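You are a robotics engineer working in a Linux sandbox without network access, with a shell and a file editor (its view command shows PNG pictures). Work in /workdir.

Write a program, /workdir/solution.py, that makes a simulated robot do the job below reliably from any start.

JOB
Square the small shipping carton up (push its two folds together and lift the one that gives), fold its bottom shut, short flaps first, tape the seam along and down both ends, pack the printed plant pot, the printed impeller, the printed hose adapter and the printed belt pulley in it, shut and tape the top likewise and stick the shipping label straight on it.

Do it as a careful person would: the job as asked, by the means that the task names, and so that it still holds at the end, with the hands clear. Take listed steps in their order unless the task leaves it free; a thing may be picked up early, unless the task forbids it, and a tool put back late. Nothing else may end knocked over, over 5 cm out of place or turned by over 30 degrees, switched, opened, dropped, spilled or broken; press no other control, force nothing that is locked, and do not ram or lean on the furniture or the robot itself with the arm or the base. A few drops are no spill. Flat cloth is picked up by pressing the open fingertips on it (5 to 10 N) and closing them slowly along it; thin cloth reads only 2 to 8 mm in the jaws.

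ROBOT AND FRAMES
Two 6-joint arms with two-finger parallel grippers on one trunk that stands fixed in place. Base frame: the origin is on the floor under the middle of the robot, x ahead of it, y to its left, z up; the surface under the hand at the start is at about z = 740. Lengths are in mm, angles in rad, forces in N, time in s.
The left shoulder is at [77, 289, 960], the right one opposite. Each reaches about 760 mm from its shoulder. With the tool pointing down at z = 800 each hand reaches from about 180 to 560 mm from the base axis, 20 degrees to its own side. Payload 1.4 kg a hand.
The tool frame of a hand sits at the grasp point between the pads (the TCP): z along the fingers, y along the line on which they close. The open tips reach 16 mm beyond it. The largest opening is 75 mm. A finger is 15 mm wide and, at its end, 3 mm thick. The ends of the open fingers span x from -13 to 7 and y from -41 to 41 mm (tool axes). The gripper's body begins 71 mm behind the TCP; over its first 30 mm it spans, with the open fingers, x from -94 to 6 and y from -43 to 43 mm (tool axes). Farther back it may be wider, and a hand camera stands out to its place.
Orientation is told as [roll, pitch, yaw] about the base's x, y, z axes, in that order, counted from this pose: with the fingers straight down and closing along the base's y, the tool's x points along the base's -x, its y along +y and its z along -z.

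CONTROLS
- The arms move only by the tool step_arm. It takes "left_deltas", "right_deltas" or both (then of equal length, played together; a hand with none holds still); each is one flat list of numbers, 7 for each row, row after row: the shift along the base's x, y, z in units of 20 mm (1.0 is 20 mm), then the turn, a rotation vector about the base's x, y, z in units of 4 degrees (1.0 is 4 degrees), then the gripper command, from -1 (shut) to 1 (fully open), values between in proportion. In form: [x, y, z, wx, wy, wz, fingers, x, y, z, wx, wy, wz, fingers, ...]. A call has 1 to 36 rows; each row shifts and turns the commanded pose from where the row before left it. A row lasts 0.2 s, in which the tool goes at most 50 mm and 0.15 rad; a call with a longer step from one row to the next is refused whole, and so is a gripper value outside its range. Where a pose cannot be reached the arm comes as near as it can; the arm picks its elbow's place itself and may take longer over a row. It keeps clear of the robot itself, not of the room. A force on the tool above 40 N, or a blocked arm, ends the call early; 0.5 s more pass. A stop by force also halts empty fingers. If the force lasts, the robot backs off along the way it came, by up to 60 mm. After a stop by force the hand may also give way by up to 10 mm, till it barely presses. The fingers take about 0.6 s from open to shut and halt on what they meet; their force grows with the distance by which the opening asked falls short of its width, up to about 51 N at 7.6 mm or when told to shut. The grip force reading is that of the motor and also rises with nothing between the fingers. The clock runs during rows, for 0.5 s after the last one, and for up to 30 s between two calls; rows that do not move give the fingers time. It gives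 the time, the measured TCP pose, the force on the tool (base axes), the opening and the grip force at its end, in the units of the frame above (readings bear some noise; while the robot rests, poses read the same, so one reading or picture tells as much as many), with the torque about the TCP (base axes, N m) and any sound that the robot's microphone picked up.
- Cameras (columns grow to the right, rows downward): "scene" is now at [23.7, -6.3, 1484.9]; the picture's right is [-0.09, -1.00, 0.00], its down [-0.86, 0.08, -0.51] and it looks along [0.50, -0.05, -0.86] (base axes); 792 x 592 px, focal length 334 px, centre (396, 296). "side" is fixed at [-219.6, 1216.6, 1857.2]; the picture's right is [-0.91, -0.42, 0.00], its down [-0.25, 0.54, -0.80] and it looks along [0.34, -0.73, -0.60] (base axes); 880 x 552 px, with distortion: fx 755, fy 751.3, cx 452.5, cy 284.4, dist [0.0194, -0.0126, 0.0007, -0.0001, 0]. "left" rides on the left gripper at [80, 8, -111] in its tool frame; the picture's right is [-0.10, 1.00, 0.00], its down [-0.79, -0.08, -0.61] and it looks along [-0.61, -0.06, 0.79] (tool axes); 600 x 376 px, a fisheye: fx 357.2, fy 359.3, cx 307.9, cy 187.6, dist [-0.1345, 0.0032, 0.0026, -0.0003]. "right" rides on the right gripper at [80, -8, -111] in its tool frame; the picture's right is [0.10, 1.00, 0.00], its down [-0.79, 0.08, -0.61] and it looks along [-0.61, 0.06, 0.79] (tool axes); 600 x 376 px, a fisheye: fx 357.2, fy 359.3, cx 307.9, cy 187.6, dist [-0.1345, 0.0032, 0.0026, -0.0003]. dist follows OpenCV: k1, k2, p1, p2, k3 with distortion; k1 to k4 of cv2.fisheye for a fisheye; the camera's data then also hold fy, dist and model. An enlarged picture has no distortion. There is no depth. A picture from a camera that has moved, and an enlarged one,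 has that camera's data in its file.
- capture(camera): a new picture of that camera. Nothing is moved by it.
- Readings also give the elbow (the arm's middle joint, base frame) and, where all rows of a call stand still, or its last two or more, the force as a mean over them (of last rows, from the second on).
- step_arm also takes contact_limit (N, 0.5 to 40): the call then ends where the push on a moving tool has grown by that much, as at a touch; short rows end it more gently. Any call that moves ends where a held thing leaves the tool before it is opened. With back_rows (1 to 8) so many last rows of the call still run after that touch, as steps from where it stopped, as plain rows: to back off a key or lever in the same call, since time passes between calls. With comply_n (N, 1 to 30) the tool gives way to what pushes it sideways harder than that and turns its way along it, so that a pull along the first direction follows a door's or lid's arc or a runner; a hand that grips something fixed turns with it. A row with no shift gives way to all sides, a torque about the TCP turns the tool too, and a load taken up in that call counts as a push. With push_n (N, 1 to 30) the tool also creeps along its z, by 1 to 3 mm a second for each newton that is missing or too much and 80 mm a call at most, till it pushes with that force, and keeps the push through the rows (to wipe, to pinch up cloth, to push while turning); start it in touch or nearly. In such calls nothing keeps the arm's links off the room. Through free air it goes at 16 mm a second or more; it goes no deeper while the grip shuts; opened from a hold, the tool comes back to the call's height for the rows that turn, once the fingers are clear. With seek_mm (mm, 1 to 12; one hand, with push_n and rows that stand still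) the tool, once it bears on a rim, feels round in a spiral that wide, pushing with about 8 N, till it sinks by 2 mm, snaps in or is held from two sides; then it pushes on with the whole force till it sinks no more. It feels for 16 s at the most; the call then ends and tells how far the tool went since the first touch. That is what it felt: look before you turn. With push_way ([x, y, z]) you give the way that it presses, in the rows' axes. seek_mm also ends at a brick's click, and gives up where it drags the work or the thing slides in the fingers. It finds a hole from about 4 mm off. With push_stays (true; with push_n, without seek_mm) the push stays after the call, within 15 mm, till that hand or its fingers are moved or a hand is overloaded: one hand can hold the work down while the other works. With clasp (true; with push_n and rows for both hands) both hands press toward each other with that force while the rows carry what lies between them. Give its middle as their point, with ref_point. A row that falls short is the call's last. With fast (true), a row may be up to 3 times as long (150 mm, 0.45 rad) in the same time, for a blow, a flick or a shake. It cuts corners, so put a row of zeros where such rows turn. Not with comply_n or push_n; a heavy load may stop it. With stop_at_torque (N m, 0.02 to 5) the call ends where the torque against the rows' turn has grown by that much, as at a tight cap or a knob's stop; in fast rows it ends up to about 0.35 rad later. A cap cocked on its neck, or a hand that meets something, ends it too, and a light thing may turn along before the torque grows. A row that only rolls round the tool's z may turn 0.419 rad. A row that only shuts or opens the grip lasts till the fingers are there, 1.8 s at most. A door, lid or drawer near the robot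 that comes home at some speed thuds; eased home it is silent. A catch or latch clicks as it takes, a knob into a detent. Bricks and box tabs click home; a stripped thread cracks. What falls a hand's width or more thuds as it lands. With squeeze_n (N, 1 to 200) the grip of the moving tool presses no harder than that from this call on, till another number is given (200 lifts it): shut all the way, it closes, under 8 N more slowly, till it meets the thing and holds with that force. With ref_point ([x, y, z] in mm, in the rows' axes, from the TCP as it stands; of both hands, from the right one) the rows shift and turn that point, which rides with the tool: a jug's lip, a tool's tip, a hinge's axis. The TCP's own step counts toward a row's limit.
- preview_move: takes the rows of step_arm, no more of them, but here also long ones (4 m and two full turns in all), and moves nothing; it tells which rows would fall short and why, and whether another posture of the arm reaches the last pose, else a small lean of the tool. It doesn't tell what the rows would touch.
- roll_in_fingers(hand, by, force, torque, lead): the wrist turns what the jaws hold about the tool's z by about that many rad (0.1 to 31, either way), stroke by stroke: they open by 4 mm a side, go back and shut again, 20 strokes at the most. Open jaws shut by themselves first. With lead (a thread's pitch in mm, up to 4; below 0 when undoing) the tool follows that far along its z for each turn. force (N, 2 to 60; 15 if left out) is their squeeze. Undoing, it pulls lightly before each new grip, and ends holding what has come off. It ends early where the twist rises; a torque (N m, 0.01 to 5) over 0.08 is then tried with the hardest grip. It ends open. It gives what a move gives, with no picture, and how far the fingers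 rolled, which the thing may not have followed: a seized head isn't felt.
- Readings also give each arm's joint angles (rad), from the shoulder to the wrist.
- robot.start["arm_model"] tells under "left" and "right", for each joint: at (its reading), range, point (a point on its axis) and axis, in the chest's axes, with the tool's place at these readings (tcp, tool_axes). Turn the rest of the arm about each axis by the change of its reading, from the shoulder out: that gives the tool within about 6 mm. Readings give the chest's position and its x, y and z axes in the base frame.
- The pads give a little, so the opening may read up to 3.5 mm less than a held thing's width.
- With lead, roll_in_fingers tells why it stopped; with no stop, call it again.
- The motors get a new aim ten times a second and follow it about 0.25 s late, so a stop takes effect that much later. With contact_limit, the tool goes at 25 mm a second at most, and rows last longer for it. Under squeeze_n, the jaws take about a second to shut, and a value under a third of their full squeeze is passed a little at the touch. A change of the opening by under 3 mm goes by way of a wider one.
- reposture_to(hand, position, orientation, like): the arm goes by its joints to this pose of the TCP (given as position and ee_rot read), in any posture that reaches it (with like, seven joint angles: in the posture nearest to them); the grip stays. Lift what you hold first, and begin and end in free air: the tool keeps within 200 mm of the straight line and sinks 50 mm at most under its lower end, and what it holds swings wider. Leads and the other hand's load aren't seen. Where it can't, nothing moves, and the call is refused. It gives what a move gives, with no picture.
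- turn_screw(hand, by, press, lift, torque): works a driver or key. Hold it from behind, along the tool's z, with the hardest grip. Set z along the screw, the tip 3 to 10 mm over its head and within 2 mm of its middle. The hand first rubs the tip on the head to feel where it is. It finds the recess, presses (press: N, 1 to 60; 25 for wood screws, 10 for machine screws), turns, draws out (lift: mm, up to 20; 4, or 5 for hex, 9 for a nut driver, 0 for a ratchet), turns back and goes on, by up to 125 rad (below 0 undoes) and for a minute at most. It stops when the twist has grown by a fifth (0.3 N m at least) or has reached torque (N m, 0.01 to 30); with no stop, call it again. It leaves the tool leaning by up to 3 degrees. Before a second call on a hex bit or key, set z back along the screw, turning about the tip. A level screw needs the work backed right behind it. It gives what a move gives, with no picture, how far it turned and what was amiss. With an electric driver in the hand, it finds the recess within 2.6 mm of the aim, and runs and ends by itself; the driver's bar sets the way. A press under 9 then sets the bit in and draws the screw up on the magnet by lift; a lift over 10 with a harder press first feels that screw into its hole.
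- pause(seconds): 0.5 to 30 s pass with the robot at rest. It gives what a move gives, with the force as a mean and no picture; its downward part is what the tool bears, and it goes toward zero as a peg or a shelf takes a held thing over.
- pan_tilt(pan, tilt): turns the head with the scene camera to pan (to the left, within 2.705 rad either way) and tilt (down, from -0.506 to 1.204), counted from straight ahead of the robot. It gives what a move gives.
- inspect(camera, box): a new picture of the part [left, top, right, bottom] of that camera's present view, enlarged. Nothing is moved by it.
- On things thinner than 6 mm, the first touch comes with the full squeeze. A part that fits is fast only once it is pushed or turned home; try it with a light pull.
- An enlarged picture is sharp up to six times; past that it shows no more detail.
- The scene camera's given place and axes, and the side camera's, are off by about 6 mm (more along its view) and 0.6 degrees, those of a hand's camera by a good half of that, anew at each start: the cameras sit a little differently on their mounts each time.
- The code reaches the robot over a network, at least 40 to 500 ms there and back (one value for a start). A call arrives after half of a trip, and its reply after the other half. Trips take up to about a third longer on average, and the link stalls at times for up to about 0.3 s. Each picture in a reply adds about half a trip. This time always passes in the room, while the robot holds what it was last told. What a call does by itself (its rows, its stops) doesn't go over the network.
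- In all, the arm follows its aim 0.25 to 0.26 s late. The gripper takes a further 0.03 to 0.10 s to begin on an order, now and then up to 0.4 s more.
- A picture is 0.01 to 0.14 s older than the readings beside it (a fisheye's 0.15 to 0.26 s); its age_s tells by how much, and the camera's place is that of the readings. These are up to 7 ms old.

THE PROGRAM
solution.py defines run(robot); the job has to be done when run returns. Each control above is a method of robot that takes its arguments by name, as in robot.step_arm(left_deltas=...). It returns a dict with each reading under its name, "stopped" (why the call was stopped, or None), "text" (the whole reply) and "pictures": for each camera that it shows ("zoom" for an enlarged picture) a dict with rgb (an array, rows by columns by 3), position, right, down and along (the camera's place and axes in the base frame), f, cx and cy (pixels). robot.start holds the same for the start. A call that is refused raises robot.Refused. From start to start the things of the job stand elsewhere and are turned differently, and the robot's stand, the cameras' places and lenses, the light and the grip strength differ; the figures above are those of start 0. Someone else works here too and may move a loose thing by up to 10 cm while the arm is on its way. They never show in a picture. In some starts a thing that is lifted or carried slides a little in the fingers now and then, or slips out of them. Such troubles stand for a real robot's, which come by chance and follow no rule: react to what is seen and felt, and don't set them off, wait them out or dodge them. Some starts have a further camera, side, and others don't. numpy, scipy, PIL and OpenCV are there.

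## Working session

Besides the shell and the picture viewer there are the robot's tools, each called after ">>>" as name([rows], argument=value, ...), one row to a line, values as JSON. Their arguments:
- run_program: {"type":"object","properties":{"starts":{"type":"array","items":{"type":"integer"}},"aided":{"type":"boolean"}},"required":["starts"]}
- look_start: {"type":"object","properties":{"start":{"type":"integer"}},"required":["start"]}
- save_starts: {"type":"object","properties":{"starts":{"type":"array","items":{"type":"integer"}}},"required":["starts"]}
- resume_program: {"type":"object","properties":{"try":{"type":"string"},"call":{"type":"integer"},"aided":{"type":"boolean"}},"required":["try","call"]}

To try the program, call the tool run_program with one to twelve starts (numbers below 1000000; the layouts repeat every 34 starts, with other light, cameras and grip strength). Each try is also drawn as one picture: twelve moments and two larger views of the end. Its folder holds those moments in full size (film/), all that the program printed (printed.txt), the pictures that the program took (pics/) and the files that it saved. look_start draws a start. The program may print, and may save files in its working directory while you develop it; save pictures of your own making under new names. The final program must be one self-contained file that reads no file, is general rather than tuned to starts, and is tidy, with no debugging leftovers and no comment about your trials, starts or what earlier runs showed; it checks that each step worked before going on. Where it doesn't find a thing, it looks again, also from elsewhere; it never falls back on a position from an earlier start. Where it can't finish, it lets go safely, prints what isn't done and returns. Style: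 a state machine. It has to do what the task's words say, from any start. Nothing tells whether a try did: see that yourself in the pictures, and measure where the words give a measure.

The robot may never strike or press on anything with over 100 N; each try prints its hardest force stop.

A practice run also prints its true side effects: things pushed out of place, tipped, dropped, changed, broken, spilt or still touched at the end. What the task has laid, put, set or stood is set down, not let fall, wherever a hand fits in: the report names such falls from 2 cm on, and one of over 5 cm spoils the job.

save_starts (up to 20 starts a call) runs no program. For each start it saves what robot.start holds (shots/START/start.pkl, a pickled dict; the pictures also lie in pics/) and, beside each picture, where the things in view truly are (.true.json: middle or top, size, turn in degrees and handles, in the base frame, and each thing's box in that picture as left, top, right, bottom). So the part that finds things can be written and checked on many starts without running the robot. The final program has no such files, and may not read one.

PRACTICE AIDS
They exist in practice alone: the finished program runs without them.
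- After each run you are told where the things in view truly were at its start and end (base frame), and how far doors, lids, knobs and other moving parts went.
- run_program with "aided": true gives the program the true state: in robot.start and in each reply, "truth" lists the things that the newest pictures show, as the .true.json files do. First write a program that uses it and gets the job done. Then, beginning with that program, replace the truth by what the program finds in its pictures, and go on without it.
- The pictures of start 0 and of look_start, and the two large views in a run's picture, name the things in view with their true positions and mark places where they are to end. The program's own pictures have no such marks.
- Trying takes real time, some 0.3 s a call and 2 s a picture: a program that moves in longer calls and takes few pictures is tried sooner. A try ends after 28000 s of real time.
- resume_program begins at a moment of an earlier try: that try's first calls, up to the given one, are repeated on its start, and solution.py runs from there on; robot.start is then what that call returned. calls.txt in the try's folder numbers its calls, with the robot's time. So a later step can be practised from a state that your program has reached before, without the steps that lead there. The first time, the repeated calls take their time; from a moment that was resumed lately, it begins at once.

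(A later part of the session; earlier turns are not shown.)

```bash
cd /workdir && sed -n 326,562p src/60_job.py
```

```text
        self.grip, self.scene.gun = None, spot

    def look_for_flat(self):
        self.scene.carton = self.search("flat carton", lambda view: find_flat(view, self.scene.bench))
        self.scene.carton_size = (FLAT_LOW, FLAT_HIGH)
        return self.scene.carton

    def slide(self, goal, aim_of, height, shape):
        """Slides the carton over the table, under a fingertip of each hand."""
        arms, start = self.arms, self.scene.carton
        self.travel(**{hand: aim_of(hand, start, height + 35) for hand in HANDS})
        self.check_carton(shape)
        depths = arms.touch(**{hand: (aim_of(hand, start, height + 2), -Z) for hand in HANDS})

        def dragging(hand, share):
            aim, ahead = (aim_of(hand, start.towards(goal, s), height + 2 - depths[hand]) for s in (share, share + .01))
            return aim.pushing(-5 * Z + (2.2 * unit(ahead.tip - aim.tip) if share else 0))

        arms.move(8, **together(dragging, np.linspace(0, 1, 2 + int(start.off(goal)[1] / 8))))
        self.scene.carton = goal
        arms.move(12, **together(lambda hand, lift: aim_of(hand, goal, height + lift), (4, 40)))
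        self.rest(*HANDS)

    def align(self):
        """Slides the flat carton to where it can be squared."""
        flat, goal = self.look_for_flat(), self.plan.squaring
        distance, angle = flat.off(goal)
        if self.plan.squaring_cost(flat) < self.plan.squaring_cost(goal) + 100 * self.visits["align", self.top] or distance < 8 and angle < 3:
            return "square"
        self.slide(goal, drag_aim, 10, [corners(FLAT_LOW, FLAT_HIGH)])
        return "align"

    def check_carton(self, bodies):
        """Makes sure, with the hands already near, that the carton is still where it was seen."""
        view, carton = self.carton_view(40), self.scene.carton
        here, _, quality = fit_carton(view, carton, lambda: bodies)
        if quality < .85:
            here = max((here, _, quality), fit_carton(view, carton, lambda: bodies, (), 100), key=lambda fit: fit[2])[0]
        distance, angle = here.off(carton)
        if distance > 16 or angle > 8:
            self.scene.carton = here
            raise Trouble("the carton has been moved")

    # ------------------------------------------------------------ squaring and turning the carton

    def pin(self, flat):
        """Wedges the left fingertips in between the near flaps, while the right ones keep the carton from sliding."""
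        arms = self.arms
        depths = arms.touch(left=(pin_aim(flat, -108, 18), -Z), right=(hold_aim(flat, 18), -Z))
        upper, hold = 18 - depths["left"], hold_aim(flat, 18 - depths["right"]).pushing(-11 * Z)
        arms.move(10, right=hold)
        for below in (6, 8, 4.5, 9):
            arms.move(10, left=[pin_aim(flat, -112, upper + 14), pin_aim(flat, -148, upper + 10), pin_aim(flat, -148, upper - below + 1)])
            error = arms.beyond("left", pin_aim(flat, -148, upper - below))[2]
            arms.move(4, left=pin_aim(flat, -117, upper - below - .5 * error))
            across = (arms.pose("left").tip - flat.origin) @ flat.across
            arms.move(4, left=pin_aim(flat, across, upper - 8).pushing(3 * flat.across - 10 * Z))
            if 6.5 < TABLE + upper - arms.pose("left").tip[2] < 13:
                return pin_aim(flat, across, upper - 8)
            arms.move(10, left=pin_aim(flat, -148, upper + 10))
        raise Trouble("the fingertips did not get in between the flaps")

    def square(self):
        """Pins the lower wall by its flap, and feels for the fold that gives."""
        arms, flat, self.retry = self.arms, self.scene.carton, "align"
        self.travel(left=pin_aim(flat, -108, 45), right=hold_aim(flat, 45))
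        self.check_carton([corners(FLAT_LOW, FLAT_HIGH)])
        pin = self.pin(flat).pushing(3 * flat.across - 15 * Z)
        arms.move(left=[pin] * 2, right=[hold_aim(flat, 45), fold_aim(flat, 0, 170, 40)])
        height = 9 - arms.touch(right=(fold_aim(flat, 0, 167, 6), -Z))["right"]
        arms.move(8, right=fold_aim(flat, 0, 165, height))
        depth = arms.touch(right=(fold_aim(flat, 0, 156, height), flat.along))["right"]
        stages = [(angle, 152 - angle / 18) for angle in (0, 0, 5, 10, 20, 35, 50, 70, 90, 105, 120, 135, 137)]
        return self.raise_fold(pin, Spot(*flat.at(depth - 4)[:2], flat.yaw), height, stages, 8)

    def raise_fold(self, pin, flat, height, stages, seconds):
        """Pushes the end wall up, by (angle, radius), and holds it well past square, since it springs back."""
        arms, radius, self.retry = self.arms, stages[-1][1], "stand_up"

        def raising(hand, stage):
            angle = stage[0]
            way = np.interp(angle, (15, 50), (1, sin(angle))) * (flat.along - .38 * flat.across) + min(0, cos(angle)) * Z
            push = np.interp(angle, (10, 45, 120, 135), (7, 2.5, 2.5, 3.5)) * way
            return pin.pushing(-.8 * level(push)) if hand == "left" else fold_aim(flat, *stage, height).pushing(push)

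        self.scene.carton_size = (vec(-END, -TUBE, 0), vec(END, TUBE, 2 * FLANK))
        arms.move(7, **together(raising, stages))
        arms.pause(seconds)
        arms.move(12, left=[pin] * 5, right=[fold_aim(flat, angle, radius + 5, height) for angle in (125, 110, 95, 80)] + [fold_aim(flat, 62, 177, height)])
        arms.move(15, left=[pin.free().shifted(10 * Z), pin_aim(flat, -144, 42)], right=[fold_aim(flat, 55, 190)] * 2)
        self.rest(*HANDS)
        return "stand_up"

    def look_at_lying_carton(self):
        """Gives the angle at which its end walls stand."""
        view = self.carton_view()
        fits = [fit_carton(view, self.scene.carton, lambda angle: [lying_shape(angle)], [skew], 50) for skew in (10, 50, 90)]
        spot, (skew,), quality = max(fits, key=lambda fit: fit[2])
        if quality < .75:
            raise Trouble("the carton does not look as it should")
        self.scene.carton = spot
        return skew

    def square_again(self):
        """Pins the carton that stands open but leans, and pushes it past square once more."""
        arms, skew, self.retry = self.arms, self.look_at_lying_carton(), "stand_up"
        flat = self.scene.carton
        self.travel(left=pin_aim(flat, -144, 42), right=fold_aim(flat, skew - 20, 175))
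        arms.move(12, left=pin_aim(flat, -112, 22), right=fold_aim(flat, skew - 15, 125))
        height = 8 - arms.touch(left=(pin_aim(flat, -112, 8), -Z))["left"]
        pin = pin_aim(flat, -112, height).pushing(3 * flat.across - 15 * Z)
        return self.raise_fold(pin, flat, 3, [(angle, 125) for angle in (skew - 12, *steps(skew - 12, 138, 15))], min(10, 92 - skew))

    def clasp(self, quarter, share, shape, spots):
        """Brings both hands up against the end walls. Gives how high each finds the carton, and the gap to the walls."""
        arms, rise = self.arms, dict.fromkeys(HANDS, -20 * share)

        def beside(hand, lift, gap):
            return clasp_aim(hand, spots[hand], quarter, share, lift + rise[hand], gap)

        def over(hand, height):
            return feeling_aim(hand, spots[hand], quarter, height + rise[hand])

        if quarter.limp or share:
            self.travel(**{hand: beside(hand, 25, 24) for hand in HANDS})
            self.check_carton(shape)
        else:
            self.travel(**{hand: over(hand, 40) for hand in HANDS})
            self.check_carton(shape)
            rise = {hand: -depth for hand, depth in arms.touch(**{hand: (over(hand, 4), -Z) for hand in HANDS}).items()}
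            arms.move(15, **{hand: [over(hand, 18), beside(hand, quarter.above + 20, 24)] for hand in HANDS})
        arms.move(15, **{hand: beside(hand, 0, 22) for hand in HANDS})
        return rise, 2 - sum(arms.touch(**{hand: (beside(hand, 0, 2), -SIDE[hand] * spots[hand].along) for hand in HANDS}).values()) / 2

    def carry_carton(self, quarter, shape, turned=0):
        """Takes the carton between both hands, swings its near side up unless it is turned already, and sets it down square on."""
        arms, goal = self.arms, self.plan.square_on
        starts = {hand: by_end_wall(hand, self.scene.carton) for hand in HANDS}
        rise, gap = self.clasp(quarter, turned, shape, starts)

        def carrying(hand, stage):
            share, lift = stage
            return clasp_aim(hand, starts[hand].towards(goal, min(1, 1.6 * share)), quarter, max(turned, share), rise[hand] + lift * (1 - turned), gap, 5)

        self.scene.carton_size = (vec(-END, -TUBE, 0), vec(END, TUBE, 2 * TUBE))
        arms.move(9, 4, **together(carrying, [(0, 0), (0, 17)] + [(share, 20) for share in steps(0, 1, .17)]))
        arms.move(5, **together(carrying, [(1, -2)]))
        self.scene.carton = goal

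    def unclasp(self):
        arms, along = self.arms, self.plan.square_on.along
        arms.move(10, **together(lambda hand, away: arms.aim[hand].free().shifted(SIDE[hand] * away * along + away / 2 * Z), (0, 28)))
        self.rest(*HANDS)

    def look_at_tube(self):
        """Gives the angle between the walls of the carton that stands with both ends open."""
        return self.look_at_carton(lambda angle: [tube_shape(angle)], 90)[0]

    def true_up(self):
        """Shifts the hands that clasp the standing carton against each other, till its corners are square."""
        for _ in range(3):
            error = 91 - self.look_at_tube()
            if abs(error) < 2.5:
                break
            self.arms.move(4, **{hand: self.arms.aim[hand].shifted(SIDE[hand] * END * sin(error) * self.plan.square_on.across) for hand in HANDS})

    def stand_up(self):
        """Stands the squared carton on one of its open ends."""
        self.scene.carton, posture = find_posture(self.carton_view(), self.scene.carton, 204, 204)
        if posture == "open":
            self.scene.carton_size = (vec(-END, -FLANK, 0), vec(END, FLANK, 2 * TUBE))
            skew = self.look_at_tube()
            if abs(skew - 90) < 7:
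                self.finished("square the carton up")
                return "fold_short_flaps"
            self.carry_carton(STAND_UP, [tube_shape(skew)], 1)
        else:
            skew = self.look_at_lying_carton()
            if skew < 80:
                return "align" if skew < 15 else "square_again"
            self.carry_carton(STAND_UP, [lying_shape(skew)])
        self.true_up()
        self.unclasp()
        return "stand_up"

    def look_at_open_carton(self, short):
        """Gives the shape of the standing carton, whose short flaps are folded in by an angle, and its long flaps' angles."""
        near, far = self.look_at_carton(lambda *long: standing_shape(self.top, (short, short, *long)), 0, 0)
        return standing_shape(self.top, (short, short, near, far)), near, far

    def face_open_carton(self, short):
        """As look_at_open_carton, but shoves the carton back first if it has strayed from its station."""
        seen = self.look_at_open_carton(short)
        start, goal = self.scene.carton, self.plan.square_on
        if start.off(goal)[0] < 42 and start.off(goal)[1] < 14:
            return seen
        self.carry_carton(STAND_UP if self.top == UPSIDE_DOWN else SET_UPRIGHT, seen[0], 1)
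        self.unclasp()
        return self.look_at_open_carton(short)

    # ------------------------------------------------------------ shutting a face

    def fold_short_flaps(self):
        """Folds both short flaps in, well past level, since they spring back."""
        arms, top = self.arms, self.top
        first, last = 0 if top == UPSIDE_DOWN else -15, 165
        shape, _, _ = self.face_open_carton(first)
        carton = self.scene.carton
        self.travel(**{hand: short_flap_aim(hand, carton, top, first, 35) for hand in HANDS})
        self.check_carton(shape)
        arms.move(10, **together(lambda hand, angle: short_flap_aim(hand, carton, top, angle, 0, 1.5 + angle / 66), range(first, last + 1, 15)))
        if max(norm(arms.beyond(hand, arms.aim[hand])) for hand in HANDS) > 22:
            raise Trouble("the short flaps did not go down")
        arms.pause(8 if top == UPSIDE_DOWN else 15)
        arms.move(15, **together(lambda hand, angle: short_flap_aim(hand, carton, top, angle), range(last - 15, 59, -15)))
        arms.move(**{hand: short_flap_aim(hand, carton, top, 45, 50) for hand in HANDS})
        self.rest(*HANDS)
        return "fold_long_flaps"

    def draw_carton(self, start, goal, far):
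        """Draws the open carton over the table by its far flap, which the left hand pinches."""
        self.arms.move(10, 3, left=[pinch_aim(start.towards(goal, share), self.top, far, 4, -1) for share in np.linspace(0, 1, 6)]
                       + [pinch_aim(goal, self.top, far)])
        self.scene.carton = goal

    def fold_long_flaps(self):
        """Draws the carton round by its far flap, folds both long flaps and leaves the left hand holding them down."""
        arms, top, goal = self.arms, self.top, self.plan.taping
        shape, _, far = self.look_at_open_carton(90)
        start = self.scene.carton
        start = start.turned(max(0, SQUARE_ON + 2 - start.yaw), start.at(80, FLANK))
        self.travel(left=pinch_aim(start, top, far, opening=50).back(70))
        self.check_carton(shape)
        arms.move(15, left=pinch_aim(start, top, far))
        if not 1.2 < arms.fingers("left", SHUT) < 6:
            arms.fingers("left", 40)
            arms.move(15, left=arms.aim["left"].back(70))
```

```bash
cd /workdir && cat src/30_arms.py
```

```text
# ---------------------------------------------------------------- the arms

LOWEST = vec(-2.583, -1.536, .035, -1.536, .035, -2.059)
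HIGHEST = vec(3.019, 2.059, 3.054, 1.536, 3.107, 2.059)
STIFFNESS = vec(80, 80, 80, 10, 10, 10)                     # N m per rad
MOST_LEAD = 110.0                                           # an arm whose command leads by much more counts as blocked
UPPER_ARM, FOREARM, FOREARM_BEND = 264.0, math.hypot(245, 60), math.atan2(60, 245)
DOWN = np.diag([-1.0, 1.0, -1.0])
REST = np.radians([0, -30, 100, 35, 90, 0])
TIP = 16.0
SHUT, WIDE = 0.0, 75.0


class Aim(namedtuple("Aim", "position axes loads opening", defaults=((), None))):
    """Where the tool is to be, the (force, point) pairs that it is to exert there, and how far its fingers open."""

    @property
    def tip(self):
        return self.position + TIP * self.axes[:, 2]

    def shifted(self, shift):
        return Aim(self.position + shift, self.axes, tuple((force, at + shift) for force, at in self.loads), self.opening)

    def back(self, distance):
        return self.free().shifted(-distance * self.axes[:, 2])

    def free(self):
        return self._replace(loads=())

    def pushing(self, force, at=None):
        return self._replace(loads=self.loads + ((force, self.tip if at is None else at),))

    def opened(self, opening):
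        return self._replace(opening=opening)


def fingertip(point, tool, opening=None):
    return Aim(point - TIP * tool[:, 2], tool, (), opening)


# What a hand carries, in the tool's frame: spheres round it, its weight and where that acts.
Burden = namedtuple("Burden", "spheres weight centre")


def joints(hand, aim):
    """The joint angles for an aim, and how far it lies inside the arm's reach, roughly in mm."""
    side, x, z = SIDE[hand], aim.axes[:, 0], aim.axes[:, 2]
    wrist = aim.position - 166.3 * z - 44 * x - (60, 300 * side, 960)
    swing = math.atan2(wrist[1], wrist[0])
    out = vec(math.cos(swing), math.sin(swing), 0)
    yaw = math.asin(max(-1.0, min(1.0, z[1] * out[0] - z[0] * out[1])))
    pitch = (math.atan2(-z[2], z @ out) + math.pi / 2) % (2 * math.pi) - math.pi / 2
    ahead, up = wrist @ out - 20 - 74 * math.cos(pitch), wrist[2] + 74 * math.sin(pitch)
    span = math.hypot(ahead, up)
    bend = math.acos(max(-1.0, min(1.0, (span ** 2 - UPPER_ARM ** 2 - FOREARM ** 2) / (2 * UPPER_ARM * FOREARM))))
    shoulder = math.atan2(ahead, up) - math.atan2(FOREARM * math.sin(bend), UPPER_ARM + FOREARM * math.cos(bend))
    elbow = bend + FOREARM_BEND
    under = -math.sin(pitch) * out - math.cos(pitch) * Z
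    roll = math.atan2(x @ cross(z, under), x @ under)
    q = vec(-side * swing, shoulder, elbow, pitch - shoulder - elbow + math.pi / 2, math.pi / 2 + side * yaw, -side * roll)
    return q, min(200 * min((q - LOWEST).min(), (HIGHEST - q).min()), UPPER_ARM + FOREARM - span)


def links(hand, q):
    """The tool's pose at joint angles, with a point on each joint's axis, those axes, and the forearm's start."""
    side = SIDE[hand]
    out = vec(math.cos(q[0]), -side * math.sin(q[0]), 0)
    left = vec(-out[1], out[0], 0)
    fore, pitch = q[1] + q[2] - math.pi / 2, q[1] + q[2] + q[3] - math.pi / 2
    base = vec(60, 300 * side, 960)
    shoulder = base + 20 * out
    elbow = shoulder + UPPER_ARM * (math.sin(q[1]) * out + math.cos(q[1]) * Z)
    forward, over = math.cos(fore) * out - math.sin(fore) * Z, math.sin(fore) * out + math.cos(fore) * Z
    knuckle = elbow + 245 * forward + 60 * over
    straight, up = math.cos(pitch) * out - math.sin(pitch) * Z, math.sin(pitch) * out + math.cos(pitch) * Z
    wrist = knuckle + 74 * straight
    yaw, roll = side * (q[4] - math.pi / 2), -side * q[5]
    z = math.cos(yaw) * straight + math.sin(yaw) * left
    y = math.cos(yaw) * left - math.sin(yaw) * straight
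    x, y = math.sin(roll) * y - math.cos(roll) * up, math.cos(roll) * y + math.sin(roll) * up
    tool = Aim(wrist + 166.3 * z + 44 * x, np.column_stack([x, y, z]))
    points, turns = vec(base, shoulder, elbow, knuckle, wrist, wrist), vec(-side * Z, left, left, left, side * up, -side * z)
    return tool, points, turns, elbow + 50 * forward + 60 * over


def hand_spheres(opening):
    fingers = [(x, side * (opening / 2 + y), z, r) for side in (1, -1) for x, y, z, r in
               ((-3, 0, 8, 8), (-12, 2, -12, 13), (-8, 8, -45, 15), (-40, 11, -42, 15), (-72, 12, -58, 17))]
    return np.vstack([beads((-44, 0, -166), (-44, 0, -105), 32, 3), beads((10, 0, -110), (62, 0, -112), 10, 4), [(80, 0, -113, 22)],
                      [(x, y, -86, 23) for x in (-75, -44, -12) for y in (-24, 24)], fingers])


def arm_spheres(hand, q, opening=SHUT, burden=None):
    """Spheres round an arm, from the shoulder out, its hand and what that carries."""
    tool, (_, shoulder, elbow, knuckle, wrist, _), turns, forearm = links(hand, q)
    share = np.arange(6)[:, None] / 5
    centres = np.vstack([shoulder + share[1:] * (elbow - shoulder), forearm + share * (knuckle - forearm),
                         (knuckle + wrist) / 2, wrist, wrist + 50 * SIDE[hand] * turns[4]])
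    held = HAND_SPHERES[round(opening / 5)]
    held = held.copy() if burden is None else np.vstack([held, burden.spheres])
    held[:, :3] = tool.position + held[:, :3] @ tool.axes.T
    return np.vstack([np.column_stack([centres, ARM_RADII]), held])


ARM_RADII = vec([36, 36, 36, 40, 42] + [38] * 6 + [40, 33, 34])
HAND_SPHERES = [hand_spheres(opening) for opening in range(0, 80, 5)]


def command_for(hand, aim, burden=None):
    """The pose to command so that the soft joints, giving way to the loads, bring the tool to the aim."""
    loads = aim.loads + (((burden.weight * Z, aim.position + aim.axes @ burden.centre),) if burden else ())
    if not loads:
        return aim
    q = joints(hand, aim)[0]
    nominal, points, turns, _ = links(hand, q)
    give = sum((np.cross(at - points, force) * turns).sum(1) for force, at in loads) / 1000 / STIFFNESS
    lead = norm(links(hand, q + give)[0].position - nominal.position)
    bent = links(hand, q + give * MOST_LEAD / max(lead, MOST_LEAD))[0]
    return Aim(aim.position + bent.position - nominal.position, bent.axes)


def find_route(start, goal, room, wanted=28):
    """Joint angles that lead from start to goal, by two growing trees; room(q) is the clearance there."""
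    ends = [(q, room(q) - 3) for q in (start, goal)]

    def is_free(a, b):
        count = math.ceil(np.abs(b - a).max() / .045) + 1
        for share in sorted(np.linspace(0, 1, count), key=lambda s: abs(s - .5)):
            q = a + share * (b - a)
            if room(q) < min(wanted, *(spare + 60 * np.abs(q - end).max() for end, spare in ends)):
                return False
        return True

    if is_free(start, goal):
        return [goal]
    random = np.random.default_rng(1)
    trees = [[[start]], [[goal]]]
    for attempt in range(1500):
        grown, other = trees[attempt % 2], trees[1 - attempt % 2]
        target = start + random.random() * (goal - start) + random.normal(size=6) * .6 * min(1.5, .4 + attempt / 100) - vec(0, .3, 0, 0, 0, 0)
        target = np.clip(target, LOWEST + vec(1.2, .4, .5, .1, .3, .05), HIGHEST - vec(1.6, .3, .4, .1, .3, .05))
        branch = min(grown, key=lambda path: norm(path[-1] - target))
        target = branch[-1] + (target - branch[-1]) * min(1, .7 / norm(target - branch[-1]))
        if not is_free(branch[-1], target):
            continue
        grown.append(branch + [target])
        meeting = min(other, key=lambda path: norm(path[-1] - target))
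        if is_free(target, meeting[-1]):
            path = (grown[-1] + meeting[::-1])[::1 if attempt % 2 == 0 else -1]
            short = [start]
            while len(path) > 1:
                path = path[next(i for i in range(len(path) - 1, 0, -1) if i == 1 or is_free(path[0], path[i])):]
                short.append(path[0])
            return short[1:]
    return None


class Arms:
    """Moves the two arms and keeps track of what they were last told."""

    def __init__(self, robot):
        self.robot = robot
        self.reading = robot.start
        self.burden = dict.fromkeys(HANDS)
        self.opening = {hand: self.width(hand) for hand in HANDS}
        self.aim = {hand: self.pose(hand) for hand in HANDS}
        self.command = dict(self.aim)
        self.sounds = []

    def pose(self, hand):
        return Aim(vec(self.reading[hand + "_position"]), Rotation.from_euler("xyz", self.reading[hand + "_ee_rot"]).as_matrix() @ DOWN)

    def width(self, hand):
        return float(self.reading[hand + "_gripper_width"])

    def spheres(self, hand):
        return arm_spheres(hand, joints(hand, self.pose(hand))[0], max(0, min(WIDE, self.width(hand))), self.burden[hand])

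    def note(self, reply):
        self.reading = reply
        self.sounds += [line for line in reply["text"].splitlines() if line.startswith("heard")]

    def pause(self, seconds):
        self.note(self.robot.pause(seconds=seconds))

    def move(self, speed=25, turn=7, squeeze=None, **ways):
        """Plays aims (one or a list for each hand) together, at so many mm and degrees a row at the most."""
        ways = {hand: way if isinstance(way, list) else [way] for hand, way in ways.items()}
        rows = {hand: [] for hand in ways}
        for aims in zip(*ways.values()):
            deltas = {}
            for hand, aim in zip(ways, aims):
                before, after = self.command[hand], command_for(hand, aim, self.burden[hand])
                deltas[hand] = (after.position - before.position, turn_between(before.axes, after.axes))
                self.aim[hand], self.command[hand] = aim, after
                self.opening[hand] = self.opening[hand] if aim.opening is None else aim.opening
            count = max(1, *(math.ceil(max(norm(shift) / speed, norm(angle) / turn)) for shift, angle in deltas.values()))
            for hand, (shift, angle) in deltas.items():
                rows[hand] += [[*shift / count / 20, *angle / count / 4, self.opening[hand] / WIDE * 2 - 1]] * count
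        options = {"squeeze_n": squeeze} if squeeze else {}
        for first in range(0, len(next(iter(rows.values()))), 36):
            try:
                self.note(self.robot.step_arm(**{hand + "_deltas": [float(v) for row in rows[hand][first:first + 36] for v in row]
                                                 for hand in ways}, **options))
                fault = self.reading["stopped"] or ("out of reach" in self.reading["text"] and "a pose was out of reach")
            except self.robot.Refused as refusal:
                fault = str(refusal)
            if fault:
                for hand in ways:
                    self.aim[hand] = self.command[hand] = self.pose(hand)
                raise Trouble(f"the move ended early: {fault}")

    def fingers(self, hand, opening, squeeze=200):
        """Opens or shuts the fingers and gives their width."""
        self.move(squeeze=squeeze, **{hand: self.aim[hand].opened(opening)})
        return self.width(hand)

    def beyond(self, hand, aim, point=None):
        """How far a point that rides with the tool, by default its tip, is from where the aim puts it."""
        point, pose = aim.tip if point is None else point, self.pose(hand)
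        return pose.position + pose.axes @ aim.axes.T @ (point - aim.position) - point

    def touch(self, most=30, **feelers):
        """Feels along a way from an aim, for each hand (aim, way[, point]), till the tool bears on something.

        The command leads by 10 mm, and a tool that does not follow it is in touch. Gives how far along the way that is.
        """
        depths = dict.fromkeys(feelers, 0.0)
        for _ in range(8):
            self.move(6, **{hand: aim.free().shifted((depths[hand] + 10) * way) for hand, (aim, way, *_) in feelers.items()})
            found = {hand: self.beyond(hand, aim, *point) @ way for hand, (aim, way, *point) in feelers.items()}
            if all(abs(found[hand] - depths[hand]) < 2.5 for hand in feelers):
                return found
            if max(found.values()) > most:
                break
            depths = found
        raise Trouble("nothing was felt where it should be")

    def settle(self, hand):
        """Takes out what the tool, in free air, has come to rest off its aim."""
        aim = self.aim[hand]
        error = aim.position - self.pose(hand).position
        if norm(error) > 2:
            self.move(**{hand: aim.shifted(.8 * error)})

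    def resync(self, hand):
        """Tells the arm its aim afresh and in full, since a stop leaves it open what it was last told."""
        aim = self.aim[hand]
        with suppress(self.robot.Refused):
            self.note(self.robot.reposture_to(hand=hand, position=aim.position.tolist(), like=list(self.reading[hand + "_joint angles"]),
                                              orientation=Rotation.from_matrix(aim.axes @ DOWN).as_euler("xyz").tolist()))
            self.command[hand] = aim

    def travel(self, obstacles, speed=36, **goals):
        """Brings hands to their aims through free air, round the obstacles and each other."""
        here = {hand: joints(hand, self.pose(hand))[0] for hand in HANDS}
        ways = {}
        for hand, goal in goals.items():
            q, spare = joints(hand, goal)
            if spare < 0:
                raise Trouble(f"the {hand} hand cannot reach {goal.position.round()}")
            other = OTHER[hand]
            beside = arm_spheres(other, here[other], self.opening[other], self.burden[other])

            def room(angles):
                spheres = arm_spheres(hand, angles, WIDE if goal.opening else self.opening[hand], self.burden[hand])
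                wrist = spheres[12]
                return min(clearance(spheres, obstacles + TRUNK), separation(spheres, beside) - 20,
                           math.hypot(wrist[0] - 60, wrist[1] - 300 * SIDE[hand]) - 70 if wrist[0] > 0 else -1)

            route = find_route(np.clip(here[hand], LOWEST, HIGHEST), q, room)
            if route is None:
                raise Trouble(f"no way found for the {hand} arm")
            ways[hand], here[hand] = self.spread(hand, [here[hand]] + route, speed), q
        if len(ways) == 2:
            count = max(map(len, ways.values()))
            both = {hand: way + way[-1:] * (count - len(way)) for hand, way in ways.items()}
            shapes = [[arm_spheres(hand, q, WIDE, self.burden[hand]) for q in both[hand]] for hand in HANDS]
            turns = [both] if min(map(separation, *shapes)) > 50 else [{hand: way} for hand, way in ways.items()]
        else:
            turns = [ways]
        for together in turns:
            self.move(48, 8.4, **{hand: [links(hand, q)[0].opened(goals[hand].opening) for q in way[:-1]] + [goals[hand]]
                                  for hand, way in together.items()})

    @staticmethod
    def spread(hand, route, speed):
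        """One set of joint angles a row along a route, slower at its corners and ends."""
        rows = []
        for a, b in zip(route, route[1:]):
            poses = [links(hand, q)[0] for q in np.linspace(a, b, 9)]
            count = 8 * max(max(norm(p.position - o.position) / speed, norm(turn_between(o.axes, p.axes)) / (speed / 4.7))
                            for o, p in zip(poses, poses[1:]))
            pace = np.r_[.5, np.ones(max(0, math.ceil(count - 1))), .5]
            rows += [a + share * (b - a) for share in np.cumsum(pace) / pace.sum()]
        return rows


def rest_aim(hand):
    return links(hand, REST)[0]
```

```bash
cd /workdir && cat src/40_poses.py; cat src/10_things.py
```

```text
# ---------------------------------------------------------------- the poses of each manoeuvre

SQUARE_ON, ASLANT = 90.0, 135.0           # the seam's heading for two-handed work, and for taping
SPREAD = 12                               # how far the short top flaps stand out for packing


def outward(hand, point):
    """The level direction from a shoulder to a point."""
    return unit(level(point - (60, 300 * SIDE[hand], 0)))


def from_above(hand, point, least_tilt):
    """The shut fingertips at a point, with the tool leaning away from its shoulder, the more the farther off that is."""
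    way, tilt = outward(hand, point), (norm(level(point - (60, 300 * SIDE[hand], 0))) - 330) / 6
    return fingertip(point, axes(leaning(way, float(np.clip(tilt, least_tilt, 46))), -way), SHUT)


def drag_aim(hand, flat, height):
    return from_above(hand, flat.at(70 if hand == "left" else -190, 0, height), 5)


def pin_aim(flat, across, height):
    """The left fingertips, which slip in between the near flaps and hold the lower one down."""
    way = heading(flat.yaw - 107)
    return fingertip(flat.at(-20, across, height), axes(leaning(way, 33), cross(Z, way)), SHUT)


def hold_aim(flat, height):
    """The right fingertips on the far flaps, opposite the left ones."""
    return from_above("right", flat.at(-15, 88, height), 30)


def fold_aim(flat, angle, radius=150, height=3):
    """The right fingertips on the fold that gives, with the end wall raised to an angle."""
    lean = .3 + .25 * float(np.clip((angle - 60) / 40, 0, 1))
    tool = axes(.1 * flat.across + lean * flat.along - (1.02 - .4 * lean) * Z, -flat.across)
    return fingertip(flat.at(-112 - radius * cos(angle), -30, height + radius * sin(angle)), tool, SHUT)


# A quarter turn about the seam's direction, near side up. From the middle of the walls, as the carton is before: how far it
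# reaches down, up and away from the robot, and where the fingertips go (away, up). With both ends open it is limp, and
# would fold flat between shut fingertips; open ones keep its walls upright. Once it is stiff it may swing between shut
# ones, which take less room, and so these take it on the near side of its centre of gravity.
Quarter = namedtuple("Quarter", "below above beyond axle limp")
STAND_UP = Quarter(FLANK, FLANK, TUBE, (0, 22), True)
LAY_DOWN = Quarter(TUBE, UPSIDE_DOWN - TUBE, FLANK, (-52, 4), False)
SET_UPRIGHT = Quarter(FLANK, FLANK, WALL / 2 + 3, (-38, 0), False)

# The ways in which the carton with the taped bottom can be: the box that it fills, and the turn that it needs next.
Posture = namedtuple("Posture", "low high quarter")
POSTURES = {"upside down": Posture((-END, -FLANK, 0), (END, FLANK, UPSIDE_DOWN), LAY_DOWN),
            "lying": Posture((-END, -WALL / 2 - 4, 0), (END, TUBE, 2 * FLANK), SET_UPRIGHT),
            "backwards": Posture((-END, -TUBE, 0), (END, WALL / 2 + 4, 2 * FLANK), STAND_UP),
            "open": Posture((-END, -FLANK, 0), (END, FLANK, UPRIGHT + FLAP), None)}


def by_end_wall(hand, carton):
    """The spot at which a carton that stood square on would have its end wall, on a hand's side, in the same place."""
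    return carton.turned(SQUARE_ON - carton.yaw, carton.at(SIDE[hand] * END))


def clasp_aim(hand, carton, quarter, share, lift=0, gap=0, force=0):
    """The fingertips on an end wall, part of the way through a quarter turn."""
    inward, turn = -SIDE[hand] * carton.along, rot(carton.along, 90 * share)
    slant, tilt, roll = (51, 56 - 80 * share, 0) if quarter.limp else (47, 50 - 60 * share, 55 - 25 * share)
    tool = axes(cos(slant) * leaning(carton.across, tilt) + sin(slant) * inward, inward) @ rot(Z, SIDE[hand] * roll)
    height = quarter.beyond * sin(90 * share) + quarter.below * cos(90 * share) + lift
    point = carton.at(SIDE[hand] * (END + gap), 0, height) + turn @ (quarter.axle[0] * carton.across + quarter.axle[1] * Z)
    return fingertip(point, tool, 62 if quarter.limp else SHUT).pushing(force * inward)


def feeling_aim(hand, carton, quarter, height):
    """The fingertips, turned much as for a clasp, over the carton's upper side."""
    point = carton.at(SIDE[hand] * (END - 42), quarter.axle[0] / 2, quarter.below + quarter.above + height)
    return fingertip(point, clasp_aim(hand, carton, quarter, .3).axes, SHUT)


def slide_aim(hand, carton, height):
    """The shut fingertips on the squared carton's upper side, to slide it about."""
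    return from_above(hand, carton.at(SIDE[hand] * 88, 0, height), 32)


def short_flap_aim(hand, carton, top, angle, gap=0, force=0, radius=50):
    out = SIDE[hand] * carton.along
    up_the_flap, off_the_flap = cos(angle) * Z - sin(angle) * out, cos(angle) * out + sin(angle) * Z
    point = carton.at(SIDE[hand] * 108.5, 0, top - 8) + radius * up_the_flap + (6 + gap) * off_the_flap
    tilt = float(np.interp(angle, (0, 75, 115, 165), (50, 25, 25, 8)))
    return fingertip(point, axes(leaning(-out, tilt), out), SHUT).pushing(-force * off_the_flap)


def spread_aim(hand, carton, angle, gap=0, force=0, radius=55):
    """The shut fingertips inside a short top flap, which is folded out by an angle."""
    out = SIDE[hand] * carton.along
    up_the_flap, onto_the_flap = cos(angle) * Z + sin(angle) * out, cos(angle) * out - sin(angle) * Z
    point = carton.at(SIDE[hand] * 108.5, 0, UPRIGHT - 8) + radius * up_the_flap - (6 + gap) * onto_the_flap
    return fingertip(point, axes(leaning(carton.across, 12), -carton.across), SHUT).pushing(force * onto_the_flap)


def pinch_aim(carton, top, angle=0, lift=0, down=0, opening=None):
    """The left fingers round the end of the far long flap, which is folded in by an angle."""
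    t, n = carton.along, carton.across
    up_the_flap = cos(angle) * Z - sin(angle) * n
    tool = axes(-sin(62) * t - cos(62) * up_the_flap, cos(62) * t - sin(62) * up_the_flap)
    aim = Aim(carton.at(80, 74.5, top - 4 + lift) + 50 * up_the_flap, tool, (), opening)
    return aim.pushing(-down * Z, carton.at(30))


def near_flap_aim(carton, top, angle, gap=0, force=0):
    n = carton.across
    up_the_flap, off_the_flap = cos(angle) * Z + sin(angle) * n, sin(angle) * Z - cos(angle) * n
    point = carton.at(-35, -74.5, top - 4) + np.interp(angle, (30, 70), (52, 58)) * up_the_flap + (4 + gap) * off_the_flap
    return fingertip(point, axes(leaning(n, 55 - angle / 3) + .25 * carton.along, -n), SHUT).pushing(-force * off_the_flap)


def straddle_aim(carton, top, angle=90, gap=0, force=0):
    """The left fingertips, one over each long flap; the far flap is folded in by an angle."""
    n = carton.across
    up_the_flap, off_the_flap = cos(angle) * Z - sin(angle) * n, sin(angle) * Z + cos(angle) * n
    point = carton.at(70, 74.5, top - 4) + 46 * up_the_flap + (5 + gap) * off_the_flap
    return fingertip(point - 31 * n, axes(leaning(-carton.along, 27), -Z), 60).pushing(-force * off_the_flap, point)


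def steady_aim(carton, top, force=0):
    """The left fingertips on the top beside the seam, clear of the tape gun at the left end."""
    way = heading(carton.yaw - 220)
    return fingertip(carton.at(18, 30, top), axes(leaning(way, 55), -way) @ rot(Z, -10), SHUT).pushing(-force * Z)


# A grip on the tape gun's handle: the tool's pose in the gun's frame. The gun is fetched by a plain one and
# works by the reversed one, with the hand's camera towards the roll.
PLAIN_GRIPS = {tilt: Aim(vec(-80, -17, -4), axes(leaning(X, tilt), -X)) for tilt in (0, 12, 24, 36)}
REVERSED_GRIP = Aim(vec(-42, -17, -4), axes(leaning(X, 10), X))


def gun_grip_aim(gun, grip, lift=0, opening=None):
    return Aim(gun.put(grip.position + (GUN_HALF + lift) * Z), gun.axes @ grip.axes, (), opening)


def gun_burden(grip):
    spheres = np.column_stack([(GUN_SPHERES[:, :3] - grip.position) @ grip.axes, GUN_SPHERES[:, 3]])
    return Burden(spheres, 5.0, (vec(25, -5, -3) - grip.position) @ grip.axes)


def roller_aim(carton, grip, along, height, pitch, force=np.zeros(3), across=0):
    """The hand's pose that puts the roller's axis square across the seam; at pitch 0 the gun points straight down."""
    t = carton.along
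    x, y = leaning(-t, pitch), -leaning(t, 90 - pitch)
    gun = np.column_stack([x, y, cross(x, y)])
    point = carton.at(along, across, height)
    return Aim(point + gun @ (grip.position - ROLLER), gun @ grip.axes).pushing(force, point)


def part_aim(part, spot, way, tilt, height=0, opening=None):
    """The fingers round a part, the tool leaning along a way with its camera trailing."""
    return Aim(spot.at(0, 0, height + part.grip + TIP * cos(tilt)), axes(leaning(way, tilt), -way), (), opening)


def part_burden(part, tilt):
    radius, height = part_size(part)
    down = vec(sin(tilt), 0, cos(tilt))
    return Burden(np.r_[down * (part.grip + TIP * cos(tilt) - height / 2), radius + 3][None], 0, np.zeros(3))


TILTS = (8, 20, 35, 47)                   # at more than the last, the hand's camera would meet the table

# Where each part goes in the carton, how far the tool leans so that the hand fits in, where the hand enters, and at
# what height it moves aside. The places are a little too far out: the hand then nudges the carton, and so is at its wall.
Slot = namedtuple("Slot", "along across tilt entry height")
SLOTS = {IMPELLER: Slot(-84, 24, 40, -60, 26), PULLEY: Slot(84, -24, 40, 61, 26),
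         ADAPTER: Slot(33, 25, 14, 25, 42), POT: Slot(-26, -25, 11, -19, 52)}
FLOOR = 7.0


def slot_aim(part, carton, along, across, height):
    """The hand with a part, so high over the carton's floor. High up it leans more, which lengthens its reach."""
    tilt = max(SLOTS[part].tilt, np.interp(height, (75, 120, 200), (11, 24, 38)))
    return part_aim(part, Spot(*carton.at(along, across)[:2], 0), -SIDE[part.hand] * carton.along, tilt, FLOOR + height)


def label_goal(carton):
    return Spot(*carton.at(0, -18)[:2], carton.yaw)


def label_aim(label, height, skew, tilt, depth=13, opening=None):
    """The left fingers above and below the label's free end, at an angle to its length; the label dips by the tilt."""
    way = heading(label.yaw + 180 + skew)
    tool = rot(label.across, tilt) @ axes(way, cross(Z, way))
    return fingertip(label.at(LABEL_LENGTH / 2, 0, height) + depth * way, tool, opening)


def label_burden(skew):
    return Burden(np.r_[rot(Y, -skew) @ vec(0, 0, 45), 50][None], 0, np.zeros(3))


def smoothing_aim(label, along, height, force=0):
    """The right fingertips on the label's middle line."""
    way = heading(label.yaw - 50)
    return fingertip(label.at(along, 0, height), axes(leaning(way, 35), -way), SHUT).pushing(-force * Z)


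# ---------------------------------------------------------------- the shapes of things, each in its own frame

class Box:
    """An obstacle: a box between two corners, in the frame of a spot, optionally leaning back."""

    def __init__(self, spot, low, high, lean=0):
        self.axes = spot.axes @ rot(Y, lean)
        self.centre = spot.origin + self.axes @ (vec(low) + vec(high)) / 2
        self.half = (vec(high) - vec(low)) / 2

    def corners(self):
        return self.centre + corners(-self.half, self.half) @ self.axes.T


def clearance(spheres, boxes):
    """The least distance between the spheres and the boxes; negative where they overlap."""
    if not boxes:
        return 999.0
    local = (spheres[:, :3] - vec([b.centre for b in boxes])[:, None]) @ vec([b.axes for b in boxes])
    out = np.abs(local) - vec([b.half for b in boxes])[:, None]
    distance = np.sqrt((np.maximum(out, 0) ** 2).sum(2)) + np.minimum(out.max(2), 0)
    return float((distance - spheres[:, 3]).min())


def separation(a, b):
    """The least distance between two sets of spheres."""
    return float((np.sqrt(((a[:, None, :3] - b[:, :3]) ** 2).sum(2)) - a[:, None, 3] - b[:, 3]).min())


ORIGIN = Spot(0, 0, 0)
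PLATE_BACK, PLATE_FRONT, PLATE_SIDE, PLATE_TOP = -72.6, 153.7, 408.2, 893.0
TRUNK = [Box(ORIGIN, (PLATE_BACK, -PLATE_SIDE, 85), (PLATE_FRONT, PLATE_SIDE, PLATE_TOP - TABLE)),
         Box(ORIGIN, (-70, -30, 0), (-10, 30, 700)), Box(ORIGIN, (-70, -70, 690), (50, 70, 850))]

# A part is a stack of drums (radius, bottom, top); it is gripped with the fingertips at grip height.
Part = namedtuple("Part", "name colour hand drums grip")
POT = Part("plant pot", "purple", "left", ((20.5, 0, 8), (23, 8, 17), (25.5, 17, 40), (24, 40, 48)), 22)
IMPELLER = Part("impeller", "red", "left", ((27, 0, 4), (25, 4, 20), (8, 20, 26)), 3)
ADAPTER = Part("hose adapter", "green", "right", ((22.5, 0, 18), (25, 18, 22), (16, 22, 38)), 6)
PULLEY = Part("belt pulley", "yellow", "right", ((23, 0, 22),), 6)
PARTS = (IMPELLER, PULLEY, ADAPTER, POT)


def part_size(part):
    return max(d[0] for d in part.drums), part.drums[-1][2]


def part_box(part, spot):
    radius, height = part_size(part)
    return Box(spot, (-radius, -radius, 0), (radius, radius, height))


# The tape gun lies on its side, x towards its roller; its own frame has z = 0 in the middle of the tape's width.
GUN_HALF = 29.0
GUN_ROLL = drum(33, 11, 51, -23, 26)
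GUN_HANDLE = corners((-149, -26, -16), (-25, -8, 13))
GUN_ROLLER = drum(140, -49, 11, -24, 24)
ROLLER = vec(142, -51, 0)
GUN_TAPE = np.vstack([drum(142, -51, 12, -23, 24), drum(66, 20, 8, -23, 24)])
GUN_SPHERES = np.vstack([beads((-138, -17, 0), (-30, -17, 0), 18, 6), np.c_[ring(33, 11, 0, 24, 6), np.full(6, 34)],
                         [(100, -22, 0, 28), (140, -47, -14, 16), (140, -47, 14, 16)]])


def gun_boxes(spot):
    return [Box(spot, (-153, -30, 0), (-20, -4, 48)), Box(spot, (-22, -47, 0), (90, 63, 60)),
            Box(spot, (90, -63, 0), (154, -5, 58))]


# The feeder's x points to the label's free end.
FEEDER = corners((-59, -60, 0), (59, 60, 75))
LABEL_LENGTH, LABEL_WIDTH, LABEL_HEIGHT, LABEL_AHEAD = 114.0, 76.0, 75.0, 26.0
LABEL = corners((-LABEL_LENGTH / 2, -LABEL_WIDTH / 2, 0), (LABEL_LENGTH / 2, LABEL_WIDTH / 2, 0))


def feeder_boxes(spot):
    return [Box(spot, (-59, -60, 0), (59, 60, 76)), Box(spot, (59, -39, 60), (84, 39, 78))]


# The instruction board leans back along its x; it is known by its brown pictures (to the left, up, radius).
BOARD_LEAN = 25
BOARD_PICTURES = ((148, 226, 28), (50, 228, 32), (-48, 228, 30), (-147, 228, 33), (148, 140, 35), (50, 142, 38),
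                  (-49, 132, 34), (100, 52, 39), (-99, 50, 42))


def board_pictures(spot, grown=0):
    return [spot.put(ring(up, left, 0, radius + grown)[:, ::-1] @ rot(Y, BOARD_LEAN).T) for left, up, radius in BOARD_PICTURES]


def board_box(spot):
    return Box(spot, (0, -212, 0), (90, 212, 300), BOARD_LEAN)


# The carton's x runs along its seam. Flat, its spot is the middle of the lower long wall.
END, FLANK, WALL, FLAP = 113.0, 77.0, 104.0, 75.0
TUBE = WALL / 2 + FLAP
UPSIDE_DOWN, UPRIGHT = 181.0, 108.0       # the height of the shut upper face, standing on the open flaps or on the bottom
FLAT_LOW, FLAT_HIGH, FLAT_SLOT = vec(-261, -TUBE, 0), vec(111, TUBE, 11), -42.0


def lying_shape(skew):
    """The carton on its long wall, with the end walls at an angle: 0 is flat and 90 is square."""
    top = vec(-150 * cos(skew), 0, max(150 * sin(skew) + 3, 11))
    low = corners((-END + 1, -TUBE, 0), (END - 1, TUBE, 0))[::2]
    return np.vstack([low, low + top])


def tube_shape(skew):
    """The carton on an open end, with the end walls at an angle to the long ones."""
    return corners((-END, -FLANK, 0), (END, FLANK, 2 * TUBE)) @ vec(X, (cos(skew), sin(skew), 0), Z)


def standing_shape(top, flaps=()):
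    """The walls, and the upper flaps (left, right, near, far) folded in by their angles."""
    bodies = [corners((-END, -FLANK, 0), (END, FLANK, top - 3))]
    for angle, out, hinge, width in zip(flaps, (X, -X, Y, -Y), (END - 3, END - 3, FLANK, FLANK), (71, 71, 110, 110)):
        edge = hinge * out + (top - 4) * Z + width * np.outer((1, -1), cross(Z, out))
        bodies.append(np.vstack([edge, edge + FLAP * (cos(angle) * Z - sin(angle) * out)]))
    return bodies


def room_boxes(bench):
    """The walls, the door beside the bench, and the next job's things beyond the yellow line."""
    return [Box(bench, (-900, -1200, -200), (700, -1010, 900)), Box(bench, (-900, -1200, -200), (-80, -905, 900)),
            Box(bench, (630, -1200, -200), (800, 900, 900)), Box(bench, (70, 40, 0), (300, 150, 45)),
            Box(bench, (50, 150, 0), (330, 700, 95)), Box(Spot(*bench.at(370, -220)[:2], bench.yaw), (0, -215, 0), (90, 215, 300), BOARD_LEAN)]


def table_box(bench):
    return Box(bench, (0, -1010, -40), (630, 900, 0))


def cloud(spot, low, high):
    """Points, as spheres of no size, that fill the lower and the upper face of a box."""
    x, y = (np.linspace(a, b, math.ceil((b - a) / 38) + 1) for a, b in zip(low[:2], high[:2]))
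    return spot.put(np.stack(np.meshgrid(x, y, (low[2], high[2]), [0.]), -1).reshape(-1, 4))
```

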